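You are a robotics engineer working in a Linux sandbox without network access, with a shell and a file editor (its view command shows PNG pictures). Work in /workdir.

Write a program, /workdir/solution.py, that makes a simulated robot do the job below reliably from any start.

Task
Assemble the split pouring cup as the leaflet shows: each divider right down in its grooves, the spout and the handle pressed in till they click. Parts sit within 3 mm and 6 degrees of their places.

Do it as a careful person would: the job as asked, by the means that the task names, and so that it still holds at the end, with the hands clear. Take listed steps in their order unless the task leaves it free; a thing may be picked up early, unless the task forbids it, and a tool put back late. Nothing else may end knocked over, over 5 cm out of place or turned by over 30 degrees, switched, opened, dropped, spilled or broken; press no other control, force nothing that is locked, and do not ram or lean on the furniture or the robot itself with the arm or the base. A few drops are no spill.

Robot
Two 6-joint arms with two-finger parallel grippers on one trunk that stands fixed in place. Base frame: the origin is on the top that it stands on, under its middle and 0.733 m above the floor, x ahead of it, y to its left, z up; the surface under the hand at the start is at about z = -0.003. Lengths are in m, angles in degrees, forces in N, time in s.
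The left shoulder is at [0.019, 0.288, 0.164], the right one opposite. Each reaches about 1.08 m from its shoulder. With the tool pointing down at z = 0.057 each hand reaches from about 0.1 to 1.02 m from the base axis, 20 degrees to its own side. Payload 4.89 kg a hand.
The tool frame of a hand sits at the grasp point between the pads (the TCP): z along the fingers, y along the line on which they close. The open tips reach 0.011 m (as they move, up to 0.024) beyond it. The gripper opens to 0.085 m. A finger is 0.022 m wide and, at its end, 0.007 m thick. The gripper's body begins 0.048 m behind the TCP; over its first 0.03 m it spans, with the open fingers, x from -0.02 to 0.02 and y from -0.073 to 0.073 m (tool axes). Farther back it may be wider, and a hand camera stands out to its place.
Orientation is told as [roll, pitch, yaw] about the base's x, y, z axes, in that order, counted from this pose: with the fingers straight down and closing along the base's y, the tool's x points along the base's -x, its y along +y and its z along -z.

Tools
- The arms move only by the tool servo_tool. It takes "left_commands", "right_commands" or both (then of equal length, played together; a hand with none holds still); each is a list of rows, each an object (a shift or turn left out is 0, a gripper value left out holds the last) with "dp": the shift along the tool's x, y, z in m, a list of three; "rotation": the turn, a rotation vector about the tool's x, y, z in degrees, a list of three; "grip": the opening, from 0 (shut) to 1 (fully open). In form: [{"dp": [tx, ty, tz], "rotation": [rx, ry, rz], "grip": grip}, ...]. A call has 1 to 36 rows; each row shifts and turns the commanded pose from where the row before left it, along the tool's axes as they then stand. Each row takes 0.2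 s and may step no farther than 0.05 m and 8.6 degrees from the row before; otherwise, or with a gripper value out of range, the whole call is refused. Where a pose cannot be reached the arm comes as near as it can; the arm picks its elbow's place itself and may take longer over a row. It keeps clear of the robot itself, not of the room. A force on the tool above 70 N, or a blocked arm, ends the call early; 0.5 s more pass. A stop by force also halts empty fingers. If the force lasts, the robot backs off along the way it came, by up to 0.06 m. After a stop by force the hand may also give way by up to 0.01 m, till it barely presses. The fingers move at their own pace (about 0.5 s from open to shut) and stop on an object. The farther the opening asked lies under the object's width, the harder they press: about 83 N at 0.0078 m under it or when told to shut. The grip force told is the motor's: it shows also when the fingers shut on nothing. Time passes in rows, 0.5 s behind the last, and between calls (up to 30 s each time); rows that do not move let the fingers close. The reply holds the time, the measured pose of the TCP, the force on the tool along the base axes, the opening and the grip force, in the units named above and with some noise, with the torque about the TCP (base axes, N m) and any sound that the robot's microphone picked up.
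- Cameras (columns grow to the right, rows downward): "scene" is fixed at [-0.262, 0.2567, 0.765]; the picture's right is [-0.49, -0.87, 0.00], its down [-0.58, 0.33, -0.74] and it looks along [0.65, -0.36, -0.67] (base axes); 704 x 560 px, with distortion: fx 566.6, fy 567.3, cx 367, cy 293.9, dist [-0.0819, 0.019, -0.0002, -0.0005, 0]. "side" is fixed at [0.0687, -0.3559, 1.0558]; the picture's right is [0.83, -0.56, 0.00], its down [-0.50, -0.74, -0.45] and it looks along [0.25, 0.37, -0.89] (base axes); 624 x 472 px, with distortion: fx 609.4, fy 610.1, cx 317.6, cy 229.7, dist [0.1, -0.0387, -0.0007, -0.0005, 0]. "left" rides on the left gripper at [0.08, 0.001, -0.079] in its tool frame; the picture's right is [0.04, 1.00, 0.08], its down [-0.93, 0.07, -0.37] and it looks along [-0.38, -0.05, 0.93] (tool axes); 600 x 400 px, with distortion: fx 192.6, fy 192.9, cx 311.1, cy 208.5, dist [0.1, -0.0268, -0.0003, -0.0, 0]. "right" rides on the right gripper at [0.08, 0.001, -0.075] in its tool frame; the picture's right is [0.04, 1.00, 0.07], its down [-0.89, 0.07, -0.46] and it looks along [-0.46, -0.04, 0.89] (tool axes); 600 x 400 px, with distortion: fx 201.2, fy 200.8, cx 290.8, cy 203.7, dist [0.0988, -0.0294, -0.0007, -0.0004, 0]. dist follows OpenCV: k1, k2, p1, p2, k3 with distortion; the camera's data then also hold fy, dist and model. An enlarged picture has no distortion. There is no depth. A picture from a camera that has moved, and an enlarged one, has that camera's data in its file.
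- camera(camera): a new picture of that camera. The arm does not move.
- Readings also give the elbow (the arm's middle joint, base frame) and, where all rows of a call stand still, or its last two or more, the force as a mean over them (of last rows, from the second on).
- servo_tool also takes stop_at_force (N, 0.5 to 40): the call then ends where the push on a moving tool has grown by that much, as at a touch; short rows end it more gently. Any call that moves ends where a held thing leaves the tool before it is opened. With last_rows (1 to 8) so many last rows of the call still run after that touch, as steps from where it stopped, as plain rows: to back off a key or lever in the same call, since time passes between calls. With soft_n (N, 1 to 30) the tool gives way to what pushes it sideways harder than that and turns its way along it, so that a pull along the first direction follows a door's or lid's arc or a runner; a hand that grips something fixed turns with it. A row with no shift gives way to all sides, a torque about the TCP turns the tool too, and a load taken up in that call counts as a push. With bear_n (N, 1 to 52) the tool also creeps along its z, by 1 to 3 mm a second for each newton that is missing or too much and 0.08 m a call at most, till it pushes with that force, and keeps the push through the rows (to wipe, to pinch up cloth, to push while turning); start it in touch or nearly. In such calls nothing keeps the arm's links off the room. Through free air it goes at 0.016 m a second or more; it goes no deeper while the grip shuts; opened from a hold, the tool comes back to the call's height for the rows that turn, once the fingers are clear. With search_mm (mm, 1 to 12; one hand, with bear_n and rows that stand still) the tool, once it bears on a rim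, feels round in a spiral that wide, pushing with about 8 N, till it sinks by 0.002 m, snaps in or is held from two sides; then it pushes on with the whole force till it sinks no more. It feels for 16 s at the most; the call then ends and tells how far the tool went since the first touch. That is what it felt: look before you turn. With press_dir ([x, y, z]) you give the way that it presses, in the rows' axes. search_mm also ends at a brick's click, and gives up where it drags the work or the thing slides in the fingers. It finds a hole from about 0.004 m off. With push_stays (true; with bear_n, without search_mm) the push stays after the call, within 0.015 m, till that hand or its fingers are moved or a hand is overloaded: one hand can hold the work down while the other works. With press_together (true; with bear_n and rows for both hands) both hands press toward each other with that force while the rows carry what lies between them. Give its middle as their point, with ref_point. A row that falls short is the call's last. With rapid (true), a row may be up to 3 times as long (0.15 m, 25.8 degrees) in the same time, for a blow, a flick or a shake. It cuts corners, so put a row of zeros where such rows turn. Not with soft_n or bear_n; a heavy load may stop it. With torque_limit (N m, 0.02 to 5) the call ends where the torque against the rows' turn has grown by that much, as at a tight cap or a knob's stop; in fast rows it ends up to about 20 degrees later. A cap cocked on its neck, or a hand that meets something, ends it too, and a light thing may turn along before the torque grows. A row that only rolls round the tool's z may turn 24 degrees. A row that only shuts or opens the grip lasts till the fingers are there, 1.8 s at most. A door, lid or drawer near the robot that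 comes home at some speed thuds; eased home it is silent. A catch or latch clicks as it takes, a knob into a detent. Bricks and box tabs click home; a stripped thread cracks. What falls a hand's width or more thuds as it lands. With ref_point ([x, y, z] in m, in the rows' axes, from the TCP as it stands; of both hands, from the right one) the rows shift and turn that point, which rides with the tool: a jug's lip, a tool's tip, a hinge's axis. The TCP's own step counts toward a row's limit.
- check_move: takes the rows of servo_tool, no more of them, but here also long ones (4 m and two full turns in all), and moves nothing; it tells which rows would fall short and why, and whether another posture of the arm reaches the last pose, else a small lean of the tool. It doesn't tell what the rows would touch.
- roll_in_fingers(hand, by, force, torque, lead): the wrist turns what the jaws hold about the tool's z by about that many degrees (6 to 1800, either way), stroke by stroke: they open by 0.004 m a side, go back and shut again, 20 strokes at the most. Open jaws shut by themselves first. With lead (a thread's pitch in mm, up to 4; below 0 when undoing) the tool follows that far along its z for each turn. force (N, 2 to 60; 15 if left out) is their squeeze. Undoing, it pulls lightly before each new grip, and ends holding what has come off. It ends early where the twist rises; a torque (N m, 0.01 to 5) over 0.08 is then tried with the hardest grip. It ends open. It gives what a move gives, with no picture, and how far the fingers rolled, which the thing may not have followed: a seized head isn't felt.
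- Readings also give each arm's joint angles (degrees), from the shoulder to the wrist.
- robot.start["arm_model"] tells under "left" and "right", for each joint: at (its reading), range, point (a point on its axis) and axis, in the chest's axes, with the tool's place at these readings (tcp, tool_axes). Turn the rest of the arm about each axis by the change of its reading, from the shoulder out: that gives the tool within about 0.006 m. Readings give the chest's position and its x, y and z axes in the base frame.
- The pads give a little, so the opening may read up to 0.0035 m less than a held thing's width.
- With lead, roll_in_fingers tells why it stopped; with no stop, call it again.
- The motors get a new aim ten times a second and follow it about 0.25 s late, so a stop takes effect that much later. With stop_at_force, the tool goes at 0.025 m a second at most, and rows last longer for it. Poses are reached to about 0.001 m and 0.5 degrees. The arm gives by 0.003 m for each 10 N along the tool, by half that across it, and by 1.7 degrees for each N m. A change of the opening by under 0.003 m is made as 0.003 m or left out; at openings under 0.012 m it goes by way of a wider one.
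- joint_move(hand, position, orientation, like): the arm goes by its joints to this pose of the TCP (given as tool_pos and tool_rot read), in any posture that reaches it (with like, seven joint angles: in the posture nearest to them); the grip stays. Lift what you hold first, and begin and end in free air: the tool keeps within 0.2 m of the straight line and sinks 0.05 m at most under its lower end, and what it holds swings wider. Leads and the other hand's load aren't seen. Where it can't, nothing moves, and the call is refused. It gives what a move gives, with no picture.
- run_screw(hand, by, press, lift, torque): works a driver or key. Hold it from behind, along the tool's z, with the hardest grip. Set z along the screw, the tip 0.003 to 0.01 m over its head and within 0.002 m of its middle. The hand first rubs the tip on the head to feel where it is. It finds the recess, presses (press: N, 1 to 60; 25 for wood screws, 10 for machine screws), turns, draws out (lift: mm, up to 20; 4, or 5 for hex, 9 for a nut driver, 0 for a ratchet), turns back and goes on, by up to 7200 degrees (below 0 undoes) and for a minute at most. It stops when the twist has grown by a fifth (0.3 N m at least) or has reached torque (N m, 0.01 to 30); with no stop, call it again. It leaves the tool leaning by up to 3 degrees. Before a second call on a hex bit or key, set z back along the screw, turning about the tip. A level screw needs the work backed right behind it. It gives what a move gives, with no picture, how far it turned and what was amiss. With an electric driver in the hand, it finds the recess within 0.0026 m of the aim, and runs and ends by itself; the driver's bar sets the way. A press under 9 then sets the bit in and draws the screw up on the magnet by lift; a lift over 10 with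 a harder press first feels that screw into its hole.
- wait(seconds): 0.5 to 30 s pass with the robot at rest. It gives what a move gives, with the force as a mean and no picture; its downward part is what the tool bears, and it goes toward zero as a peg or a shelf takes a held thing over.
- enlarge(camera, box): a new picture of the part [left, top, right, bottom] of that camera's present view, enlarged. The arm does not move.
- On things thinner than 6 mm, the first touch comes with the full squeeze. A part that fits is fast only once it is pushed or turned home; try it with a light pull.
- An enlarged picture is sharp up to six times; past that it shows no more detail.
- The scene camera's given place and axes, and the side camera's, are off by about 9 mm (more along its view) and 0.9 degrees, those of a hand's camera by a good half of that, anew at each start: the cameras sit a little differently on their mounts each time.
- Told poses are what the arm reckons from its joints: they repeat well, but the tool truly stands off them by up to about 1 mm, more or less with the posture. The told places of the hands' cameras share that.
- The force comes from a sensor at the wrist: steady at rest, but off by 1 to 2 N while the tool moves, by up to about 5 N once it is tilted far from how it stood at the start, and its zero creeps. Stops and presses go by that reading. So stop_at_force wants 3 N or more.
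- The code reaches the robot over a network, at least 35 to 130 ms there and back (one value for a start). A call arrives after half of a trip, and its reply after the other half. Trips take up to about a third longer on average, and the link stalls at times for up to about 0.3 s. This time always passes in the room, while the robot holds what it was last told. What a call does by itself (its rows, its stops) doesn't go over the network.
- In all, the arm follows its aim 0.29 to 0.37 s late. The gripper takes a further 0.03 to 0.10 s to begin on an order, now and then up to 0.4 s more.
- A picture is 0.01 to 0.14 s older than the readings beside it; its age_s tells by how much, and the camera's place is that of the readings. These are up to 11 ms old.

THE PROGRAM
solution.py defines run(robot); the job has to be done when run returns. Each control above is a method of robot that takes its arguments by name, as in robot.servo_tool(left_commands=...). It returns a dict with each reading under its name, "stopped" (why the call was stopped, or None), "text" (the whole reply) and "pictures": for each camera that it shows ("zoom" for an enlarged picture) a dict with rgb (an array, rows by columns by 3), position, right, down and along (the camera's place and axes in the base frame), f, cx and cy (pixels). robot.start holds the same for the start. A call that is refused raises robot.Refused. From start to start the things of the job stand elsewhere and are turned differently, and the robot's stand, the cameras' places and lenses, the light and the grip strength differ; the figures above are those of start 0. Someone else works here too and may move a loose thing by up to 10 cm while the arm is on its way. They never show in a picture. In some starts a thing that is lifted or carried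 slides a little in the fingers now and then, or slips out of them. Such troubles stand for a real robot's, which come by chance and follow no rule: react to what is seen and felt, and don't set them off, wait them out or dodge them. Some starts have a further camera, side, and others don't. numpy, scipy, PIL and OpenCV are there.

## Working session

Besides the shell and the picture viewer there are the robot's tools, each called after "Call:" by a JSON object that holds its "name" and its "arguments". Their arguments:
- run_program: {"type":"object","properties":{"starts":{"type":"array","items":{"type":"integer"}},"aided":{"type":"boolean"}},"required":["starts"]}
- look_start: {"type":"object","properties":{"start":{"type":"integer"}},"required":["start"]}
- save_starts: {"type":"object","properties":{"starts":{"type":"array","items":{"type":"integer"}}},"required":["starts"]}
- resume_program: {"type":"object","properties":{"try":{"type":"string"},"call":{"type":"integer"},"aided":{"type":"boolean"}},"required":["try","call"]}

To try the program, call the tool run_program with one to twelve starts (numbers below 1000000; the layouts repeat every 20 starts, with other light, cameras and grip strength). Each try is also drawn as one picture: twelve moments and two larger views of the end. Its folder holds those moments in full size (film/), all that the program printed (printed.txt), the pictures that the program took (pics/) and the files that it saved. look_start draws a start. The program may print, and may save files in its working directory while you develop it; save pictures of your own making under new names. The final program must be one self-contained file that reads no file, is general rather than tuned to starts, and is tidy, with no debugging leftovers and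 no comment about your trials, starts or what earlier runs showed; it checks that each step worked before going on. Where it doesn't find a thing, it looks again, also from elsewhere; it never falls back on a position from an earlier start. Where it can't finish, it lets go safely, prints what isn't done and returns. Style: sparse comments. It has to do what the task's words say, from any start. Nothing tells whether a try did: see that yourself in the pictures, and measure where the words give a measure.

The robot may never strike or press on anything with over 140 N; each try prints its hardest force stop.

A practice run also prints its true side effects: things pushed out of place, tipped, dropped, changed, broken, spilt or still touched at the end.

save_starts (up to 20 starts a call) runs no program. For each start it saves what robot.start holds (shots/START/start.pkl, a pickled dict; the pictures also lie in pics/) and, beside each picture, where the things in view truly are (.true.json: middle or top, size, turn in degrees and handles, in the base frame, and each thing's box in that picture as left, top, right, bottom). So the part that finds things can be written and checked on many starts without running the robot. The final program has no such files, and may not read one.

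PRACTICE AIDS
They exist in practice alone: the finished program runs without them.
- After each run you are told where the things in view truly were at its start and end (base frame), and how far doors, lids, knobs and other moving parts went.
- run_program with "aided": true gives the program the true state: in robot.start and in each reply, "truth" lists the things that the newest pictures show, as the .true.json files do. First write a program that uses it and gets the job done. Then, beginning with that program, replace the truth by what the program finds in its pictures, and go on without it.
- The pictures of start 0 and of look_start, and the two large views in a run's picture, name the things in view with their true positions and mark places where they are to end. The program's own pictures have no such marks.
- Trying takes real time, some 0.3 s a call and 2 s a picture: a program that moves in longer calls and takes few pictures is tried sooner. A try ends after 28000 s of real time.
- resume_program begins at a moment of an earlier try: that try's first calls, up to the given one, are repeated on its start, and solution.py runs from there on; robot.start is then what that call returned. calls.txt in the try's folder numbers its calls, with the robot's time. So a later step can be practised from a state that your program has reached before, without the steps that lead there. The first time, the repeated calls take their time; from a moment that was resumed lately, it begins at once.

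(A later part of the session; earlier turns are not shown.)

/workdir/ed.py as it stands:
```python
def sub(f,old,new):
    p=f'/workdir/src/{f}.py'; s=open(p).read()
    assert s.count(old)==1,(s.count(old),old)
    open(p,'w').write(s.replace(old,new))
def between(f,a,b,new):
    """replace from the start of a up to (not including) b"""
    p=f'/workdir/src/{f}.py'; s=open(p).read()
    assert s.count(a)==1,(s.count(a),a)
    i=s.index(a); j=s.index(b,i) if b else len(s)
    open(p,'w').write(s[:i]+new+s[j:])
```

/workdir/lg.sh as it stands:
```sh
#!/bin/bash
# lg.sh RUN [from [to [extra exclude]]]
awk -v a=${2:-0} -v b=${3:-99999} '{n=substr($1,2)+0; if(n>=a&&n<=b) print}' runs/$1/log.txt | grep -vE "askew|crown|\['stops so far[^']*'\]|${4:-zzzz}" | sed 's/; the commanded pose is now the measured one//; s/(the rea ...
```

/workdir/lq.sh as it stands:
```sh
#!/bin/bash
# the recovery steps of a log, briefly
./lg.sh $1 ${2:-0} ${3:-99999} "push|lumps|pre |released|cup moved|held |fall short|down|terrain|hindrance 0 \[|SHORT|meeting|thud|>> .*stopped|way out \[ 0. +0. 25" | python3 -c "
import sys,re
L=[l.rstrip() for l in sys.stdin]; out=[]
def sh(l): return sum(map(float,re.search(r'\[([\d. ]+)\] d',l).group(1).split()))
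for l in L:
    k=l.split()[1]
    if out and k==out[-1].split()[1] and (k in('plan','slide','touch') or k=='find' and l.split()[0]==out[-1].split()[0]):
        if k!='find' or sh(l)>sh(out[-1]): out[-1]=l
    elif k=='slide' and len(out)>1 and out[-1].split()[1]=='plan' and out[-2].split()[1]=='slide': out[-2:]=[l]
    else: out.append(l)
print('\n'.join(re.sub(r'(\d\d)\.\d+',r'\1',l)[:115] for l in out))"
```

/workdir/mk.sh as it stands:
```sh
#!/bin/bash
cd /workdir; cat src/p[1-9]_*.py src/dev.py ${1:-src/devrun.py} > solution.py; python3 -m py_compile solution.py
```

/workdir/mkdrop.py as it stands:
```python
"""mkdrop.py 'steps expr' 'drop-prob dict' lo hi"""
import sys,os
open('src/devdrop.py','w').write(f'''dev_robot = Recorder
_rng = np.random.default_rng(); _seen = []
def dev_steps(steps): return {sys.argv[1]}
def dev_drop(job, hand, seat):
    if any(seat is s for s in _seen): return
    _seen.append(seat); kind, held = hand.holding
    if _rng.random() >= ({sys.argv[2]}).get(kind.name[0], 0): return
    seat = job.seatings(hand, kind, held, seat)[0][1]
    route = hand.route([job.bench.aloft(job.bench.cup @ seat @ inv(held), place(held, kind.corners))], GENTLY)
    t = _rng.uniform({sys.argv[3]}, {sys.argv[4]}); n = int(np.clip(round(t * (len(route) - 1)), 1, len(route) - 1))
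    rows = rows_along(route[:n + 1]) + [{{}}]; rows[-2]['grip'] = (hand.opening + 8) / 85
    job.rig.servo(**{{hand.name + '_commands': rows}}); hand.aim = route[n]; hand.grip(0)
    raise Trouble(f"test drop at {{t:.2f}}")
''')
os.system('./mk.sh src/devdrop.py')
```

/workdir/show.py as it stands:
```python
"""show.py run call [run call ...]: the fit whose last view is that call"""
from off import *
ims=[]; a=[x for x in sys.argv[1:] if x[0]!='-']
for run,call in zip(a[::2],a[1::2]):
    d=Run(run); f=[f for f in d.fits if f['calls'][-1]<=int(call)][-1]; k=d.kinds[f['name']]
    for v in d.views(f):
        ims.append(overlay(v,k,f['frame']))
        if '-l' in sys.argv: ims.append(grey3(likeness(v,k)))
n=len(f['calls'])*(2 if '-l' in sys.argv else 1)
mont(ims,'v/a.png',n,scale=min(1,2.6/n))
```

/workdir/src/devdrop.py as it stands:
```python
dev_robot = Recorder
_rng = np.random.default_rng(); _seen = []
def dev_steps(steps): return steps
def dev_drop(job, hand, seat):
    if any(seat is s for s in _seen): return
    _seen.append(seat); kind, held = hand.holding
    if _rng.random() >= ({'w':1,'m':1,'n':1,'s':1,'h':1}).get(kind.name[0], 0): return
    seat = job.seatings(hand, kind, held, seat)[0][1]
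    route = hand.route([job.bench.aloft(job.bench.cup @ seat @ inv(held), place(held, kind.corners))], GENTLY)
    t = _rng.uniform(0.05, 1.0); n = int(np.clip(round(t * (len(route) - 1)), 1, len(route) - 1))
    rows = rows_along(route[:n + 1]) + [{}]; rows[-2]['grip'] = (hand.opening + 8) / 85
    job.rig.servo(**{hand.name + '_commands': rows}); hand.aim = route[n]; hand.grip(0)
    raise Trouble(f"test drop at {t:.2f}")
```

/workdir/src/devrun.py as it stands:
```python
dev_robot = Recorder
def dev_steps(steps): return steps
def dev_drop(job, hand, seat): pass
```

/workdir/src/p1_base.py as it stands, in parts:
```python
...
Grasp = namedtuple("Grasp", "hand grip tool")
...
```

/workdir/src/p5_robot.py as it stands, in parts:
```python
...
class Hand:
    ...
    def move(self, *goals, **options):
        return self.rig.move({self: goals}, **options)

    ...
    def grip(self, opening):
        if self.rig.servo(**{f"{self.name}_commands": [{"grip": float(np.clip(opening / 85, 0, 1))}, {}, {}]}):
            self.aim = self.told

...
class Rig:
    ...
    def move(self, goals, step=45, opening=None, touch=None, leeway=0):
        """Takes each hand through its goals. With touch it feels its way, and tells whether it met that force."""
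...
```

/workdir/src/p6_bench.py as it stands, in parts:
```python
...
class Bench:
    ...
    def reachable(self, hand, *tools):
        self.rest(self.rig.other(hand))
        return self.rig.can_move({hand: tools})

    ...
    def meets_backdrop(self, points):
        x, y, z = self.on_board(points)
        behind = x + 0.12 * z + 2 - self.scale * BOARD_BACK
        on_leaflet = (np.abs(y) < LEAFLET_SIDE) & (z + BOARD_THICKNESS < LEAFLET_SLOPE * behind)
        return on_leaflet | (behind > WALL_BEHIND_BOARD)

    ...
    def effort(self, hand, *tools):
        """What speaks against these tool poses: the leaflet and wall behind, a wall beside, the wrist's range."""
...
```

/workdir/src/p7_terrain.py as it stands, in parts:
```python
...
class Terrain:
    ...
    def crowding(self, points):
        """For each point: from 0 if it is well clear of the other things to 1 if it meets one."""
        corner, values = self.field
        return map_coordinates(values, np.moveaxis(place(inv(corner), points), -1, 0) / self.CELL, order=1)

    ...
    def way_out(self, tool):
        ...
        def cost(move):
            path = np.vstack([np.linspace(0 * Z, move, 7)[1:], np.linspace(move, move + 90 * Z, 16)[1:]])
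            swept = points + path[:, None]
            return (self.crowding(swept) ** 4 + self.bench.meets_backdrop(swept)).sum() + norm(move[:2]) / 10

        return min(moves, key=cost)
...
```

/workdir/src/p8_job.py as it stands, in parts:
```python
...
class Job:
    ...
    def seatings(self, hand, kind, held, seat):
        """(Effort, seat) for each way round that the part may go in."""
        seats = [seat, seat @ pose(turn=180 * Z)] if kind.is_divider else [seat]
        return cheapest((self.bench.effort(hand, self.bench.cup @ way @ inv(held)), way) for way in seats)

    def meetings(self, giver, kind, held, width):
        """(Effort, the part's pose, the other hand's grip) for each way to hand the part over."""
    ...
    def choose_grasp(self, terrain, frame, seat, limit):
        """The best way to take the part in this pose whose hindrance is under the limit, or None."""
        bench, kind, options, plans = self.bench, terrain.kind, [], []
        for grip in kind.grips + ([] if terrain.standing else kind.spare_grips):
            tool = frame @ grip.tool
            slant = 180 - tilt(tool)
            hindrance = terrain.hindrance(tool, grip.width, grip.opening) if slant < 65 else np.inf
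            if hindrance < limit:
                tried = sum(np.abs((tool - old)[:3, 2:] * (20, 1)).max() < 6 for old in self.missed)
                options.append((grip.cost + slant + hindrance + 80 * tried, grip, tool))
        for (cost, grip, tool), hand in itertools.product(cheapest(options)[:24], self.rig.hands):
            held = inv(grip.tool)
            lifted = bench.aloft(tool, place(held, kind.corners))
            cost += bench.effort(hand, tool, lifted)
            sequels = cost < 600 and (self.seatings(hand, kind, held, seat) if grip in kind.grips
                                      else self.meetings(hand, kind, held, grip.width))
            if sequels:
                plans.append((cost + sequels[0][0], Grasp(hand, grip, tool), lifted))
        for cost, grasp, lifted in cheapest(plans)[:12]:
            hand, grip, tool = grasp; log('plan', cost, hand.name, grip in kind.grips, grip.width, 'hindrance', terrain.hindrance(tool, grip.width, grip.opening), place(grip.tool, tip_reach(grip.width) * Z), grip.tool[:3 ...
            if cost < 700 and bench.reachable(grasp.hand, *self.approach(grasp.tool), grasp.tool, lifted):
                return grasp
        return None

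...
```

View /workdir/v/a.png

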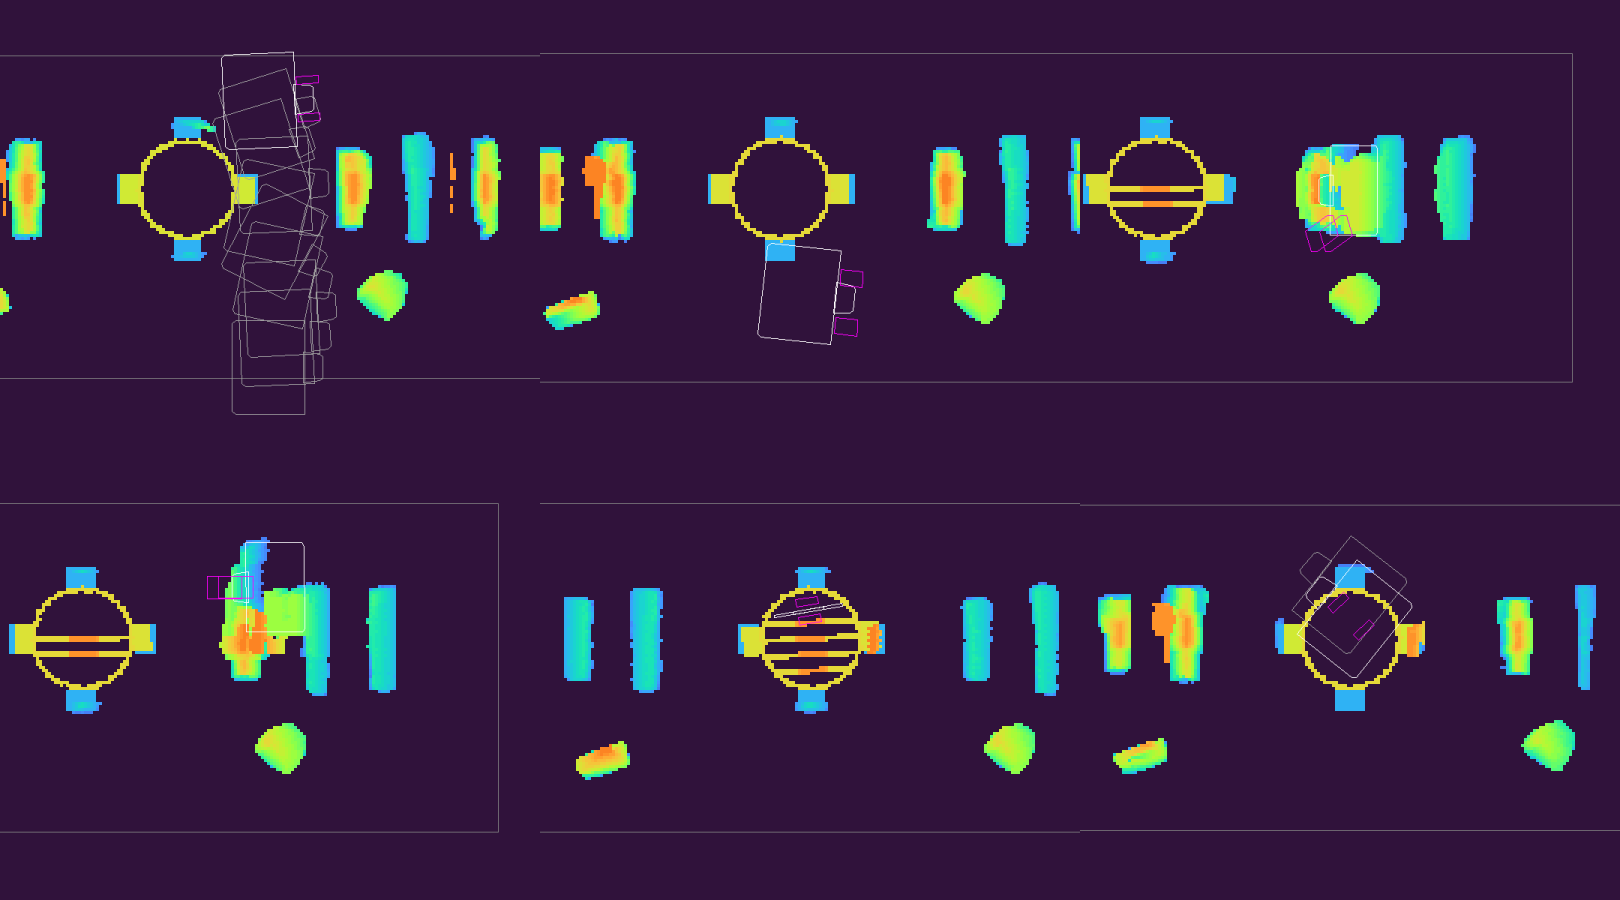

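```bash
cd /workdir && cat src/p4_parts.py; python3 show.py 015_start15 335 015_start15 458
```

```text
# ---------------------------------------------------------------- seeing the parts

def ramp(values, zero, one):
    return np.clip((values - zero) / (one - zero), 0, 1)


def purity(view, colour):
    hue, _, value = view.hsv
    strong, weak = (view.balanced[..., "rgb".index(channel)] for channel in colour.channels)
    off = np.abs(wrap(hue - np.mean(colour.hues))) - np.ptp(colour.hues) / 2
    return ramp(off, 3, -3) * (strong - weak) / (value + 0.02)


def likeness(view, kind):
    """How much each pixel looks like this kind of part, from 0 to 1."""
    key = kind.name, kind.vivid
    if key not in view.tints:
        _, saturation, value = view.hsv
        if kind.colour:
            tint = ramp(purity(view, kind.colour) * np.maximum(value, 1) ** 1.5, kind.vivid - 0.14, kind.vivid)
        else:
            tint = ramp(np.log(value + 0.05), 0.15, -1) * ramp(saturation, 0.4, 0.15)
        view.tints[key] = tint.astype(np.float32)
    return view.tints[key]


def tune_colour(views, kind):
    """Asks for as pure a colour as the part shows, which keeps wood from passing for yellow or red."""
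    if kind.colour:
        shown = max(np.percentile(purity(view, kind.colour), 96) for view in views)
        kind.vivid = np.clip(0.78 * shown, *kind.colour.vivid)


def things_in(view):
    _, saturation, value = view.hsv
    return ((saturation > 0.2) | (value < 0.65)).astype(np.uint8)


def votes(views, ballots, points):
    """For each point, the sum over the views of what their ballot images hold at it."""
    return sum(np.nan_to_num(sample(ballot * (1 - view.hidden), view.project(points)))
               for view, ballot in zip(views, ballots))


def spot_parts(views, kind, board, grid):
    """The lumps of grid points that look like this kind from several sides: (weight, middle, top) of each."""
    ballots = []
    for view in views:
        like = likeness(view, kind)
        labels = cv2.connectedComponents(cv2.dilate((like > 0.2).astype(np.uint8), None))[1]
        room = np.isin(labels, np.concatenate([labels[0], labels[-1], labels[:, 0], labels[:, -1]]))
        room &= cover(view, [board], 0) == 0
        bare = cv2.dilate(things_in(view), None, iterations=3) == 0
        ballots.append(cv2.dilate(like * ~room, None) - bare)
    tally = votes(views, ballots, grid)
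    labels = label(tally > 1.6)[0]
    points, weights, labels = grid[labels > 0], tally[labels > 0], labels[labels > 0]
    lumps = [labels == number for number in np.flatnonzero(np.bincount(labels) > 25)]
    return [(weights[i].sum(), np.average(points[i], 0, weights[i] ** 2), points[i, 2].max()) for i in lumps]


def spot_obstacles(views, board, part, grid):
    """Where in the grid something other than the part stands out against the board."""
    outlines = [cover(view, part, 2) for view in views]
    ballots = [(4.0 * cv2.dilate(things_in(view), None) - 3) * cover(view, [board], 0) * (1 - outline)
               for view, outline in zip(views, outlines)]
    before_part = votes(views, outlines, grid) * (grid[..., 2] > np.vstack(part)[:, 2].max())
    labels = label(votes(views, ballots, grid) - before_part / 2 > 2.5)[0]
    return (labels > 0) & (np.bincount(labels.ravel()) > 200)[labels]


def match_roughly(views, kind, guesses, floor):
    """The poses near the guesses whose silhouettes cover the most of the part's colour, best first."""
    worths = []
    for view in views:
        like = likeness(view, kind)
        _, saturation, value = view.hsv
        bare = ramp(saturation, 0.3, 0.15) * (ramp(value, 0.4, 0.6) if kind.colour else 1)
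        worth = like - (1 - like) * (0.3 + 0.7 * bare)
        if not kind.colour:  # a sharp outline tells a dark part from its shadow
            worth += 10 * (like - cv2.GaussianBlur(like, (0, 0), 8))
        worths.append(cv2.resize(worth * (1 - view.hidden), None, fx=1 / 3, fy=1 / 3, interpolation=cv2.INTER_AREA))
    cuts = np.cumsum([len(piece) for piece in kind.shape])[:-1]

    def cost(x, frame):
        points, total = place(frame @ kind.nudge(x), kind.corners), 0
        points[:, 2] = np.maximum(points[:, 2], floor)
        for view, worth in zip(views, worths):
            mask = draw(np.zeros(worth.shape, np.uint8), np.split((view.project(points) - 1) / 3, cuts))
            total -= worth[mask > 0].sum()
        return total

    def improve(frame, step, tries):
        simplex = np.vstack([np.zeros(6), step * np.diag([1, 1, 1, 2, 2, 2])])
        best = minimize(cost, np.zeros(6), (frame,), "Nelder-Mead",
                        options={"initial_simplex": simplex, "maxfev": tries, "xatol": 0.3, "fatol": 5})
        return best.fun, frame @ kind.nudge(best.x)

    for step, tries, keep in ((8, 100, 8), (-5, 250, 5), (3, 200, 4)):
        guesses = [frame for _, frame in cheapest(improve(frame, step, tries) for frame in guesses)[:keep]]
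    return guesses


def match_part(view, kind, frame, reach, floor):
    points, ways = [], []
    for piece in kind.shape:
        hull = piece[cv2.convexHull(view.project(place(frame, piece)).astype(np.float32), returnPoints=False)[:, 0]]
        for a, b in zip(hull, np.roll(hull, -1, 0)):
            count = int(norm(b - a) / 1.5)
            points += [a + (b - a) * (i + 0.5) / count for i in range(count)]
            ways += [unit(b - a)] * count
    points = np.array(points)
    pixels = view.project(place(frame, points))
    normals = unit((view.project(place(frame, points + 0.1 * np.array(ways))) - pixels)[:, ::-1] * (1, -1))
    seen = sample(cover(view, placed(frame, kind.shape), 0), pixels + 2.5 * normals) < 0.5
    seen &= (sample(view.hidden, pixels) == 0) & (place(frame, points)[:, 2] > floor)
    points, pixels, normals = points[seen], pixels[seen], normals[seen]
    reach = np.clip(reach / view.pixel_size(place(frame, kind.middle)), 1.5, 60)
    steps = np.arange(-reach - 3.5, reach + 3.51, 0.5)
    line = pixels[:, None] + steps[:, None] * normals[:, None]
    colours, like = view.colours(line), sample(likeness(view, kind), line)
    change = norm(colours[:, 7:-5] - colours[:, 5:-7], axis=-1)
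    offsets, strength = peaks(change * ramp(like[:, :-12] - like[:, 12:], 0, 0.3), steps[6:-6])
    return Edges(view, points, pixels + offsets[:, None] * normals, normals, strength > 1.5)


def fit_part(views, kind, frame, floor):
    """Moves the part onto its outlines above the floor: (pose, the share of them met in each view)."""
    for reach in (4, 2.5, 1.5, 1):
        matches = [match_part(view, kind, frame, reach, floor) for view in views]

        def residuals(x):
            return np.concatenate([soften(m.gaps(frame @ kind.nudge(x)), reach / 4) for m in matches] + [0.05 * x])

        frame = frame @ kind.nudge(least_squares(residuals, np.zeros(6), max_nfev=20).x)
    return frame, np.array([m.share(frame) for m in matches])


def locate_part(views, kind, guesses, floor=-np.inf):
    starts = match_roughly(views, kind, guesses, floor) + guesses[:1]
    return max((fit_part(views, kind, frame, floor) for frame in starts), key=lambda fit: fit[1].mean())


def standing_guesses(kind, middle):
    yaws = range(0, 180, 20) if kind.is_divider else range(0, 360, 45)
    return [pose(middle, yaw * Z) @ pose(-kind.middle) for yaw in yaws]


def lying_guesses(kind, middle):
    falls = (90 * X, 45 * X, 135 * X) if kind.is_divider else (90 * X, -90 * X, 180 * X, 90 * Y, -90 * Y, 0 * Y)
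    turns = [pose(turn=fall) for fall in falls]
    if kind.is_divider:
        turns += [pose(turn=lean * X) @ pose(turn=90 * Y) for lean in (-45, 45)]
    return [pose(middle, yaw * Z) @ turn @ pose(-kind.middle) for turn in turns for yaw in range(0, 360, 36)]
```

View /workdir/v/a.png

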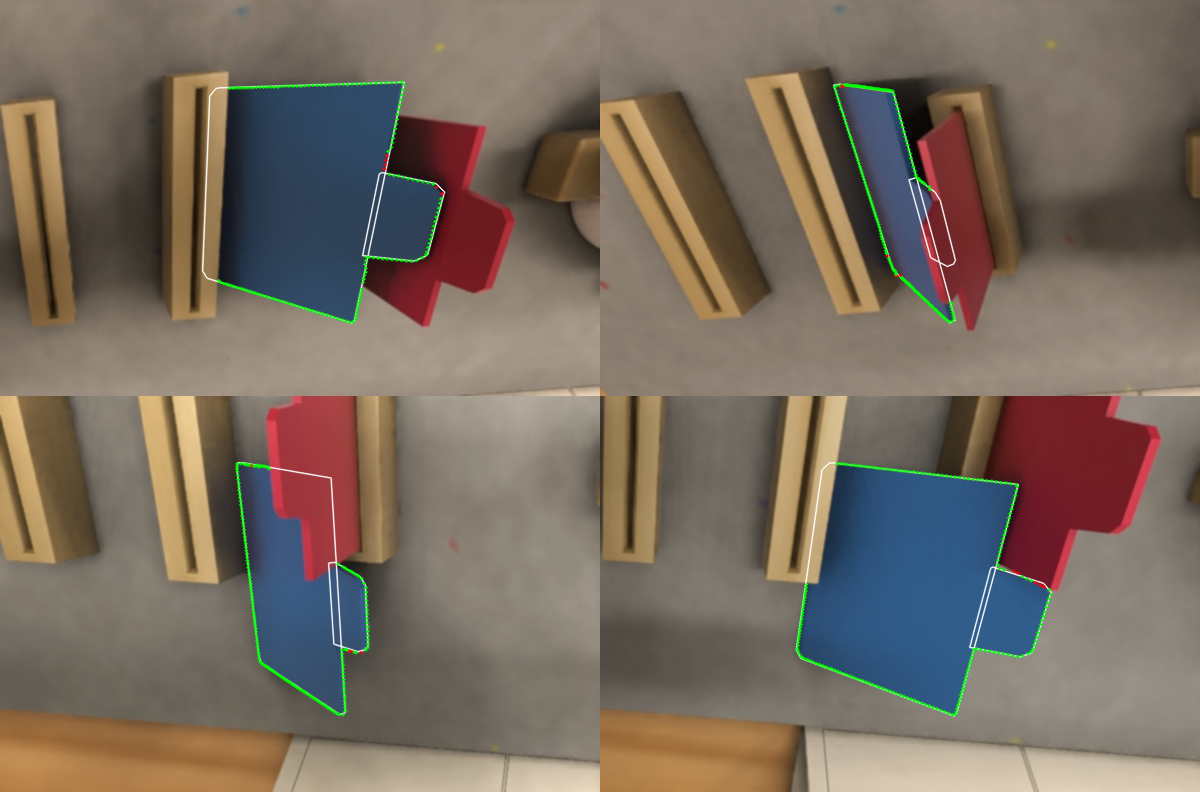

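```bash
cd /workdir && python3 - <<'EOF'
from ed import *
sub('p8_job',"options.append((grip.cost + slant + hindrance + 80 * tried, grip, tool))","options.append((grip.cost + slant + hindrance ** 2 / 40 + 120 * tried, grip, tool))")
sub('p8_job',"""            cost += bench.effort(hand, tool, lifted)
            sequels = cost < 600 and (self.seatings(hand, kind, held, seat) if grip in kind.grips
                                      else self.meetings(hand, kind, held, grip.width))
            if sequels:
                plans.append((cost + sequels[0][0], Grasp(hand, grip, tool), lifted))""","""            effort = bench.effort(hand, tool, lifted)
            sequels = effort < 500 and (self.seatings(hand, kind, held, seat) if grip in kind.grips
                                        else self.meetings(hand, kind, held, grip.width))
            if sequels and sequels[0][0] < 500:
                plans.append((cost + effort + sequels[0][0], Grasp(hand, grip, tool), lifted))""")
sub('p8_job',"if cost < 700 and bench.reachable(grasp.hand","if bench.reachable(grasp.hand")
EOF
./mk.sh; python3 t7.py 015_start15 335 015_start15 458 015_start15 1056
```

```text
== 015_start15 335 medium divider False False False [  -1.67 -192.57   36.46] 1.7
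plan 759.0 left True 2.4 hindrance 151.6 [35.09  0.   60.09] [-0.42  0.   -0.91] (-5.006706200006619, array([-39.3 , -21.12,   0.  ]))
t 0.1
out [11.76 48.08 62.85]
t 0.2
== 015_start15 458 medium divider False False False [  51.51 -186.37   31.47] 1.4
plan 557.5 left True 2.4 hindrance 122.3 [ 0.    0.   84.69] [ 0.  0. -1.] (-12.87158375616579, array([-51.05,   0.73,   0.  ]))
t 0.3
out [35.  0.  7.]
t 0.3
== 015_start15 1056 narrow divider False False True [28.36  3.04 50.94] 1.4
plan 388.2 left False 30.0 hindrance 53.1 [ 0.   -8.16 77.69] [ 0.  0. -1.] (-4.022127211934162, array([ 0.09, -0.05, -0.  ]))
t 0.3
out [-0.06  0.   80.  ]
t 0.3
```

```bash
cd /workdir && python3 - <<'EOF'
from ed import *
sub('p7_terrain',"""            return (self.crowding(swept) ** 4 + self.bench.meets_backdrop(swept)).sum() + norm(move[:2]) / 10
""","""            met = (self.crowding(swept) ** 4 + self.bench.meets_backdrop(swept)).sum(1)
            return met.sum() + norm(move[:2]) * (1 + met[:6].sum()) / 10
""")
EOF
./mk.sh; python3 t7.py 015_start15 335 015_start15 458 015_start15 94 | grep -E "==|out"; python3 mkdrop.py 'steps[5:]' "{'s':1,'h':1}" 0.05 1.0
```

```text
== 015_start15 335 medium divider False False False [  -1.67 -192.57   36.46] 1.7
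out [-30.31  17.5    7.  ]
== 015_start15 458 medium divider False False False [  51.51 -186.37   31.47] 1.4
out [35.  0.  7.]
== 015_start15 94 wide divider False False False [-106.02  -27.78   13.34] 1.4
out [ 0.  0. 25.]
```

Call:
{"name": "run_program", "arguments": {"starts": [1,3,4,9]}}

```text
start 1: the program ran to its end; ended at 618 s after 407 calls; force stops 0; side effects: none; picture: runs/018_start1/film.png
truly, at the start (base frame, m): wide divider middle [0.405, -0.253, 0.059], turned -84.0 degrees; medium divider middle [0.36, 0.148, 0.059], turned -84.0 degrees; medium divider middle [0.412, -0.322, 0.059], turned -84.0 degrees; narrow divider middle [0.397, -0.185, 0.059], turned -84.0 degrees; narrow divider middle [0.352, 0.216, 0.059], turned -84.0 degrees; cup spout middle [0.293, -0.234, 0.047], turned -124.0 degrees; cup handle middle [0.233, 0.181, 0.051], turned -159.0 degrees; split cup leaflet middle [0.623, -0.004, 0.125], turned -84.0 degrees; split pouring cup middle [0.378, -0.017, 0.048], turned -174.0 degrees; split cup work board middle [0.349, -0.021, 0.033], turned -84.0 degrees
truly, at the end (base frame, m): wide divider middle [0.405, -0.254, 0.059], turned -84.0 degrees; medium divider middle [0.36, 0.148, 0.059], turned -84.0 degrees; medium divider middle [0.412, -0.322, 0.059], turned -84.0 degrees; narrow divider middle [0.397, -0.185, 0.059], turned -84.0 degrees; narrow divider middle [0.352, 0.216, 0.059], turned -84.0 degrees; cup spout middle [0.386, -0.091, 0.082], turned -174.0 degrees; cup handle middle [0.371, 0.059, 0.061], turned -174.0 degrees
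spout: test drop at 0.88
handle: test drop at 0.11
The cup is assembled.

start 3: the program ran to its end; ended at 425 s after 294 calls; force stops 0; side effects: none; picture: runs/018_start3/film.png
truly, at the start (base frame, m): wide divider middle [0.367, -0.258, 0.06], turned -94.0 degrees; medium divider middle [0.394, 0.12, 0.06], turned -94.0 degrees; medium divider middle [0.362, -0.323, 0.06], turned -94.0 degrees; narrow divider middle [0.371, -0.193, 0.06], turned -94.0 degrees; narrow divider middle [0.399, 0.185, 0.06], turned -94.0 degrees; cup spout middle [0.261, -0.212, 0.049], turned 46.0 degrees; cup handle middle [0.282, 0.173, 0.053], turned -169.0 degrees; split cup leaflet middle [0.614, -0.052, 0.131], turned -94.0 degrees; split pouring cup middle [0.383, -0.035, 0.05], turned 176.0 degrees; split cup work board middle [0.355, -0.033, 0.036], turned -94.0 degrees
truly, at the end (base frame, m): wide divider middle [0.367, -0.258, 0.06], turned -94.0 degrees; medium divider middle [0.395, 0.122, 0.06], turned -94.0 degrees; medium divider middle [0.362, -0.323, 0.06], turned -94.0 degrees; narrow divider middle [0.371, -0.193, 0.06], turned -94.0 degrees; narrow divider middle [0.399, 0.185, 0.06], turned -94.0 degrees; cup spout middle [0.381, -0.104, 0.082], turned 179.0 degrees; cup handle middle [0.384, 0.037, 0.062], turned 179.0 degrees
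spout: test drop at 0.86
handle: test drop at 0.57
The cup is assembled.

start 4: the program ran to its end; ended at 392 s after 271 calls; force stops 0; side effects: none; picture: runs/018_start4/film.png
truly, at the start (base frame, m): wide divider middle [0.352, -0.307, 0.059], turned -98.0 degrees; medium divider middle [0.408, 0.071, 0.059], turned -98.0 degrees; medium divider middle [0.342, -0.371, 0.059], turned -98.0 degrees; narrow divider middle [0.361, -0.242, 0.059], turned -98.0 degrees; narrow divider middle [0.417, 0.135, 0.059], turned -98.0 degrees; cup spout middle [0.255, -0.262, 0.047], turned -138.0 degrees; cup handle middle [0.3, 0.132, 0.051], turned -173.0 degrees; split cup leaflet middle [0.618, -0.108, 0.129], turned -98.0 degrees; split pouring cup middle [0.385, -0.085, 0.048], turned 172.0 degrees; split cup work board middle [0.357, -0.081, 0.034], turned -98.0 degrees
truly, at the end (base frame, m): wide divider middle [0.352, -0.307, 0.059], turned -98.0 degrees; medium divider middle [0.409, 0.073, 0.059], turned -98.0 degrees; medium divider middle [0.342, -0.371, 0.059], turned -98.0 degrees; narrow divider middle [0.361, -0.242, 0.059], turned -98.0 degrees; narrow divider middle [0.417, 0.135, 0.059], turned -98.0 degrees; cup spout middle [0.375, -0.153, 0.081], turned 172.0 degrees; cup handle middle [0.397, -0.012, 0.061], turned 171.0 degrees
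spout: test drop at 0.89
handle: test drop at 0.25
The cup is assembled.

start 9: the program ran to its end; ended at 342 s after 239 calls; force stops 0; side effects: none; picture: runs/018_start9/film.png
truly, at the start (base frame, m): wide divider middle [0.436, -0.218, 0.058], turned -79.0 degrees; medium divider middle [0.365, 0.164, 0.058], turned -79.0 degrees; medium divider middle [0.449, -0.284, 0.058], turned -79.0 degrees; narrow divider middle [0.424, -0.153, 0.058], turned -79.0 degrees; narrow divider middle [0.352, 0.229, 0.058], turned -79.0 degrees; cup spout middle [0.328, -0.207, 0.046], turned -119.0 degrees; cup handle middle [0.24, 0.187, 0.05], turned -154.0 degrees; split cup leaflet middle [0.629, 0.028, 0.127], turned -80.0 degrees; split pouring cup middle [0.394, 0.007, 0.047], turned -169.0 degrees; split cup work board middle [0.366, 0.001, 0.033], turned -79.0 degrees
truly, at the end (base frame, m): wide divider middle [0.436, -0.218, 0.058], turned -79.0 degrees; medium divider middle [0.365, 0.164, 0.058], turned -79.0 degrees; medium divider middle [0.449, -0.284, 0.058], turned -79.0 degrees; narrow divider middle [0.424, -0.153, 0.058], turned -79.0 degrees; narrow divider middle [0.352, 0.229, 0.058], turned -79.0 degrees; cup spout middle [0.407, -0.062, 0.081], turned -170.0 degrees; cup handle middle [0.381, 0.081, 0.06], turned -169.0 degrees
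spout: test drop at 0.07
handle: test drop at 0.41
The cup is assembled.
```

```bash
cd /workdir; for s in 1 3 4 9; do echo == $s; ./lq.sh 018_start$s; done
```

```text
== 1
[29] cup [377 -17 86] 6.261 1.037 0.921 10 [0.15 0.13 0.06]
[44] find spout right [0.84 0.97] d [-107 -205 38] r [ 0.8 1.3 -40. ]
[50] gripped right 39 39 [1.1 0.2 3.9] 32
[54] TROUBLE test drop at 0.88
[67] seated spout left [0.3 0. ] d [-6.1 2.4 -4.5] r [ 2.6 8.4 -17]
[82] find spout right [0.24 0.04] d [ -4.9 -127 18] r [ -6.5 -29 -24]
[84] find spout right [0.84 0.69 0.86] d [ -7. -127 16] r [117 110. -24]
[84] slide 7.374 [45 38 0. ] 0000000
[84] touch 157 right (90, ([0., 0., 0.])) (90, array([0., 0., 0.]))
[91] touched True 21
[92] wiped stopped in row 23 (right hand): the force on the tool changed by as much as was asked; the commanded pos
[109] find spout right [0.07 0.42] d [ 6.2 -124 15] r [ 38 -29. 126]
[111] find spout right [0.85 0.83 0.96] d [ 15 -120 16] r [-78 -84 111]
[111] slide 6.828 [-56 20 0. ] 0000000
[111] touch 133 right (90, ([0., 0., 0.])) (90, array([0., 0., 0.]))
[115] touched True 18
[116] wiped None [ 2.4 -2.7 11] [ 0.66 -0.65 -40 ]
[134] find spout right [0. 0.] d [ 11. -120 -14] r [-28 -80 95]
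[136] find spout right [0.91 0.8 0.81] d [ 15 -120 17] r [-77 -85 112]
[136] slide 6.528 [30. 51 0. ] 100000
[136] touch 69 right (60, ([0., 0., 0.])) (60, array([0., 0., 0.]))
[143] touched True 14
[144] wiped stopped in row 21 (right hand): the force on the tool changed by as much as was asked; the commanded po
[161] find spout right [0. 0.] d [176 -67 -58] r [ 12 113 -137]
[163] find spout right [0.57 0.91 0.92] d [ 13 -112 12] r [-42 -54 147. ]
[163] slide 6.657 [45 38 0. ] 000000
[163] touch 63 right (90, ([0., 0., 0.])) (90, array([0., 0., 0.]))
[170] touched True 18
[171] wiped None [ 0.2 -0.4 2.3] [ -0.51 -0.91 -43 ]
[188] find spout right [0.13 0.22] d [ 28 -96 30] r [22 4.5 32]
[190] find spout right [0.56 0.93 0.99] d [ 21 -95 9.9] r [-41 10 146]
[190] slide 6.203 [60. 0. 0.] 0000000
[190] touch 56 right (120, ([0., 0., 0.])) (120, array([0., 0., 0.]))
[198] touched True -1.343
[199] wiped None [-2.9 -0.9 10] [0.28 0.73 0.8 ]
[217] find spout right [0.7 0.4] d [ 67 -96 11] r [-37 16 143]
[219] find spout right [0.63 0.94 0.95] d [ 68 -96 10] r [-40 11 145]
[219] plan 203 right True 39 hindrance 0.449 [3.63 0. 5.09] [ 0.26 0. -0.97] (156, ([ 0.44, 16 , -0. ]))
[228] gripped right 39 39 [-0.4 -0.7 -0.1] 32
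[256] >> 406 ['heard: snap']
[268] seated spout left [0.84 1. ] d [-0.1 0.9 0.4] r [0.8 0.1 0.7]
[274] find handle left [0.81 0.82] d [-122 213 43. ] r [ -2.4 1.8 105]
[283] gripped left 15 15 [-0.5 -0.4 2.1] 33
[287] TROUBLE test drop at 0.11
[300] seated handle right [0.49 0.02] d [ 0.8 5.3 -15] r [ 43 -47. 23]
[315] find handle left [0.44 0.4 ] d [-140 280 14] r [ 8. -23. 89]
[317] find handle left [0.98 0.51 0.94] d [-137 261 24] r [-80 60. 81]
[317] plan 206 right False 15 hindrance 0.516 [ 40 0. -47 ] [1. 0. 0.] (112, ([-0.24, -0.64, -0. ]))
[324] gripped right 15 15 [ 0.2 -0.9 0.3] 32
[333] meet handle left [0.7 0.97 0.88] d [ 0.8 -0.2 -0.4] r [-0.1 0.3 -0.1]
[338] gripped left 15 15 [-1.2 0.7 2.2] 32
[383] seated handle right [0.68 0.86] d [-0.7 -1. 1.4] r [-0.5 1.8 -0.7]
[392] >> 597 ['heard: snap']
[401] seated handle right [0.86 0.7 ] d [-0. -1.2 0.4] r [ 0. -0.1 -0.7]
== 3
[29] cup [382 -35 86 ] -4.17 0.977 0.938 10 [-0.14 -0.13 -0.35]
[44] find spout right [0.91 0.98] d [-108 -184 37] r [ 0.7 0.1 139]
[50] gripped right 36 37 [0.4 0.4 0.7] 29
[54] TROUBLE test drop at 0.86
[67] seated spout left [0. 0.24] d [0.6 6.6 5.5] r [10 -2.7 8.3]
[82] find spout right [0.3 0.01] d [-85 -96. 57] r [-10 5.3 90]
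[84] find spout right [0.99 0.9 0.96] d [ -70 -109 18] r [175 -39 -0.2]
[84] plan 212 right False 5.469 hindrance 0.0 [ 0. 0. -8.67] [0. 0. 1.] (60, ([0.06, 0.27, 0. ]))
[93] gripped right 5.7 5.469 [-0.3 0. 1.2] 48
[102] meet spout left [0.91 0.17 0.78] d [-0.2 -0.4 0.5] r [-3.1 0.6 -0.1]
[106] gripped left 37 37 [ 2.2 5.1 -1.3] 29
[155] seated spout right [0.83 0.96] d [-0.2 1.6 1.7] r [ 0.5 -0.3 2.3]
[167] >> 242 ['heard: snap']
[176] seated spout right [0.94 0.92] d [-0.4 4. 0.6] r [0. 1.2 3.2]
[182] find handle left [0.83 0.86] d [-115 200 41] r [ -2.6 1.5 104]
[189] gripped left 14 14 [-1.2 -0.3 0.3] 30
[193] TROUBLE test drop at 0.57
[206] seated handle right [0.28 0.46] d [ -5.2 11 -54] r [ 48 -13 25]
[221] find handle left [0.43 0.5 ] d [-23 98 10] r [-30. -10 -89]
[223] find handle left [0.75 0.85 0.91] d [-32 111 8.5] r [-46 96 -95]
[223] plan 436 left False 10 hindrance 92 [ 33 1.93 -29] [ 0. 0.97 -0.26] (-42, ([ 0.45, 15, -0. ]))
[232] gripped left 11 10 [-0.5 -0.7 0.9] 30
[232] way out [-15. 0. 3.]
[241] meet handle right [0.99 1. 1. ] d [-0.2 0.3 0.2] r [ 0.6 -0.3 -0.6]
[246] gripped right 14 14 [ 0.1 -0.9 1. ] 31
[276] >> 396 ['heard: snap']
[288] seated handle left [0.89 0.85] d [ 0.5 -0.5 0.3] r [ 0.1 -0. -0.5]
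== 4
[29] cup [384 -85 84] -8.492 0.98 0.914 10 [-0.19 0.52 0.02]
[44] find spout right [0.99 0.97] d [-102 -194 36] r [ 0.1 1.6 -40. ]
[54] gripped left 37 37 [-1.1 1.3 1.1] 23
[58] TROUBLE test drop at 0.89
[71] seated spout right [0. 0.] d [ -6.2 -183 48] r [ 0.2 -0.4 0.3]
[86] find spout right [0.22 0.06] d [ 42 -121 19] r [11 -4.9 32]
[88] find spout right [0.92 0.75 0.97] d [ 40 -125 15] r [ 0.6 155 -0.5]
[88] plan 484 right False 14 hindrance 99 [ 1.73 0. -12] [0.87 0. 0.5 ] (-9.04548798559216, ([-0.26, 35, -0. ]))
[96] gripped right 14 14 [ 0.7 -0.2 2.9] 22
[96] way out [12 7.5 3. ]
[105] meet spout left [0.75 1. 0.89] d [-1.8 0.2 -0.7] r [ 1.3 3.7 -0.1]
[110] gripped left 37 37 [-1.4 4.3 2.2] 22
[141] >> 205 ['heard: snap']
[153] seated spout right [0.97 0.96] d [0.1 0.8 0.6] r [0.5 0.2 1.2]
[159] find handle left [0.8 0.78] d [-115 201 39] r [ -2.9 2.6 105]
[166] gripped left 14 14 [-1. 0.4 1.7] 26
[170] TROUBLE test drop at 0.25
[183] seated handle right [0.01 0.41] d [13 28 31] r [ 57 -17 -32]
[198] find handle left [0. 0.01] d [-118 103 9.4] r [-20 -12 9. ]
[200] find handle left [1. 0.94 0.92] d [-134 125 7.3] r [88 3.9 4. ]
[200] plan 184 left False 10 hindrance 0.0 [ 33 -5. -29] [ 0. -1. 0.] (-93, ([ 0.04, -1.12, 0. ]))
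[207] gripped left 11 10 [-1.2 1.6 1. ] 23
[216] meet handle right [0.95 1. 0.78] d [ 0.1 0.4 -0.6] r [ 0.7 -0.8 0.5]
[221] gripped right 15 14 [0.4 1.1 0.9] 26
[253] >> 365 ['heard: snap']
[265] seated handle left [0.82 0.87] d [ 0.6 -1.3 0.3] r [-0.2 -0.1 -0.8]
== 9
[29] cup [394 6.66 84] 10 0.999 0.918 10 [-0.06 -0.08 0.41]
[44] find spout right [0.95 0.99] d [-103 -197 37. ] r [ 0.8 0.9 -39]
[50] gripped right 38 37 [ 0. -0.3 0.5] 57
[54] TROUBLE test drop at 0.07
[67] seated spout left [0. 0.] d [ 105 30 -174] r [-56 73 -10]
[82] find spout right [0.96 0.97] d [-103 -197 37] r [ 0.5 1.3 -38]
[91] gripped right 38 37 [ 0.2 -0.2 0.7] 57
[114] >> 157 ['heard: snap']
[126] seated spout left [0.86 0.97] d [-0.1 0.1 0.4] r [ 0.3 0.3 -0.1]
[132] find handle left [0.83 0.84] d [-118 205 41] r [ -2.8 2.3 105. ]
[139] gripped right 15 14 [-0.1 -0.1 0.1] 52
[143] TROUBLE test drop at 0.41
[156] seated handle left [0.06 0.57] d [ 32 21 -16] r [35 10 1.7]
[171] find handle left [0.35 0.71] d [-79 114 14] r [ 15 96 -141]
[173] find handle left [0.84 0.97 0.92] d [-71. 109 7.9] r [ -7. -124. 125.]
[173] plan 179 left False 10 hindrance 1.379 [ 34 5. -29] [0. 1. 0.] (-85, ([ 0.54, -0.4 , 0. ]))
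[179] gripped left 11 10 [-0.6 -0.4 0.4] 54
[188] meet handle right [1. 1. 1.] d [0.1 1.4 0.2] r [-4. 0.4 -0.3]
[194] gripped right 15 14 [-0.9 -3.9 4.2] 60
[221] >> 314 ['heard: snap']
[233] seated handle left [0.86 0.87] d [ 0.2 -0.1 0.4] r [-0. -0.1 0.1]
```

```bash
cd /workdir && python3 mkdrop.py 'steps[:5]' "{'w':1,'m':0.8,'n':0.8}" 0.05 1.0
```

```text
(no output)
```

Call:
{"name": "run_program", "arguments": {"starts": [1,4,9,18]}}

```text
start 1: the program ran to its end; ended at 495 s after 285 calls; force stops 0; side effects: none; picture: runs/019_start1/film.png
truly, at the start (base frame, m): wide divider middle [0.405, -0.253, 0.059], turned -84.0 degrees; medium divider middle [0.36, 0.148, 0.059], turned -84.0 degrees; medium divider middle [0.412, -0.322, 0.059], turned -84.0 degrees; narrow divider middle [0.397, -0.185, 0.059], turned -84.0 degrees; narrow divider middle [0.352, 0.216, 0.059], turned -84.0 degrees; cup spout middle [0.293, -0.234, 0.047], turned -124.0 degrees; cup handle middle [0.233, 0.181, 0.051], turned -159.0 degrees; split cup leaflet middle [0.623, -0.004, 0.125], turned -84.0 degrees; split pouring cup middle [0.378, -0.017, 0.048], turned -174.0 degrees; split cup work board middle [0.349, -0.021, 0.033], turned -84.0 degrees
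truly, at the end (base frame, m): wide divider middle [0.203, -0.127, 0.01], turned -34.0 degrees; medium divider middle [0.36, 0.148, 0.059], turned -84.0 degrees; medium divider middle [0.412, -0.322, 0.059], turned -84.0 degrees; narrow divider middle [0.397, -0.186, 0.059], turned -84.0 degrees; narrow divider middle [0.352, 0.216, 0.059], turned -84.0 degrees; cup spout middle [0.294, -0.234, 0.047], turned -122.0 degrees; cup handle middle [0.233, 0.181, 0.051], turned -159.0 degrees
wide divider: test drop at 0.80
Stopped: the wide divider can't be gripped where it lies. Not in place: wide divider, medium divider, medium divider, narrow divider, narrow divider, spout, handle.

start 4: the program ran to its end; ended at 1233 s after 782 calls; force stops 0; side effects: none; picture: runs/019_start4/film.png
truly, at the start (base frame, m): wide divider middle [0.352, -0.307, 0.059], turned -98.0 degrees; medium divider middle [0.408, 0.071, 0.059], turned -98.0 degrees; medium divider middle [0.342, -0.371, 0.059], turned -98.0 degrees; narrow divider middle [0.361, -0.242, 0.059], turned -98.0 degrees; narrow divider middle [0.417, 0.135, 0.059], turned -98.0 degrees; cup spout middle [0.255, -0.262, 0.047], turned -138.0 degrees; cup handle middle [0.3, 0.132, 0.051], turned -173.0 degrees; split cup leaflet middle [0.618, -0.108, 0.129], turned -98.0 degrees; split pouring cup middle [0.385, -0.085, 0.048], turned 172.0 degrees; split cup work board middle [0.357, -0.081, 0.034], turned -98.0 degrees
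truly, at the end (base frame, m): wide divider middle [0.384, -0.084, 0.059], turned -8.0 degrees; medium divider middle [0.369, -0.082, 0.059], turned -8.0 degrees; medium divider middle [0.399, -0.087, 0.059], turned -8.0 degrees; narrow divider middle [0.415, -0.088, 0.059], turned 172.0 degrees; narrow divider middle [0.354, -0.08, 0.059], turned 172.0 degrees; cup spout middle [0.255, -0.262, 0.047], turned -137.0 degrees; cup handle middle [0.3, 0.132, 0.051], turned -173.0 degrees
wide divider: test drop at 0.88
wide divider: an arm fell short of its aim
narrow divider: test drop at 0.90
narrow divider: an arm fell short of its aim
narrow divider: test drop at 0.25
The cup is assembled.

start 9: the program ran to its end; ended at 578 s after 367 calls; force stops 0; side effects: none; picture: runs/019_start9/film.png
truly, at the start (base frame, m): wide divider middle [0.436, -0.218, 0.058], turned -79.0 degrees; medium divider middle [0.365, 0.164, 0.058], turned -79.0 degrees; medium divider middle [0.449, -0.284, 0.058], turned -79.0 degrees; narrow divider middle [0.424, -0.153, 0.058], turned -79.0 degrees; narrow divider middle [0.352, 0.229, 0.058], turned -79.0 degrees; cup spout middle [0.328, -0.207, 0.046], turned -119.0 degrees; cup handle middle [0.24, 0.187, 0.05], turned -154.0 degrees; split cup leaflet middle [0.629, 0.028, 0.127], turned -80.0 degrees; split pouring cup middle [0.394, 0.007, 0.047], turned -169.0 degrees; split cup work board middle [0.366, 0.001, 0.033], turned -79.0 degrees
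truly, at the end (base frame, m): wide divider middle [0.449, -0.077, 0.021], turned -42.0 degrees; medium divider middle [0.364, 0.166, 0.058], turned -79.0 degrees; medium divider middle [0.448, -0.281, 0.058], turned -79.0 degrees; narrow divider middle [0.424, -0.153, 0.058], turned -79.0 degrees; narrow divider middle [0.352, 0.232, 0.058], turned -79.0 degrees; cup spout middle [0.328, -0.207, 0.046], turned -119.0 degrees; cup handle middle [0.24, 0.187, 0.05], turned -154.0 degrees
wide divider: test drop at 0.63
wide divider: stopped in row 23 (left hand): the held thing left the tool; the commanded pose is now the measured one
Stopped: the wide divider can't be gripped where it lies. Not in place: wide divider, medium divider, medium divider, narrow divider, narrow divider, spout, handle.

start 18: the program ran to its end; ended at 729 s after 504 calls; force stops 0; side effects: none; picture: runs/019_start18/film.png
truly, at the start (base frame, m): wide divider middle [0.275, -0.186, 0.058], turned -104.0 degrees; medium divider middle [0.37, 0.195, 0.058], turned -104.0 degrees; medium divider middle [0.259, -0.251, 0.058], turned -104.0 degrees; narrow divider middle [0.291, -0.121, 0.058], turned -104.0 degrees; narrow divider middle [0.386, 0.26, 0.058], turned -104.0 degrees; cup spout middle [0.175, -0.12, 0.046], turned 36.0 degrees; cup handle middle [0.265, 0.268, 0.05], turned -179.0 degrees; split cup leaflet middle [0.555, -0.018, 0.126], turned -104.0 degrees; split pouring cup middle [0.331, 0.038, 0.047], turned 166.0 degrees; split cup work board middle [0.303, 0.045, 0.032], turned -104.0 degrees
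truly, at the end (base frame, m): wide divider middle [0.33, 0.037, 0.058], turned -13.0 degrees; medium divider middle [0.345, 0.034, 0.058], turned 167.0 degrees; medium divider middle [0.314, 0.041, 0.058], turned 167.0 degrees; narrow divider middle [0.299, 0.045, 0.058], turned 167.0 degrees; narrow divider middle [0.361, 0.031, 0.058], turned 167.0 degrees; cup spout middle [0.175, -0.12, 0.046], turned 36.0 degrees; cup handle middle [0.265, 0.268, 0.05], turned -179.0 degrees
wide divider: test drop at 0.14
medium divider: test drop at 0.98
narrow divider: test drop at 0.70
narrow divider: the narrow divider has moved
The cup is assembled.
```

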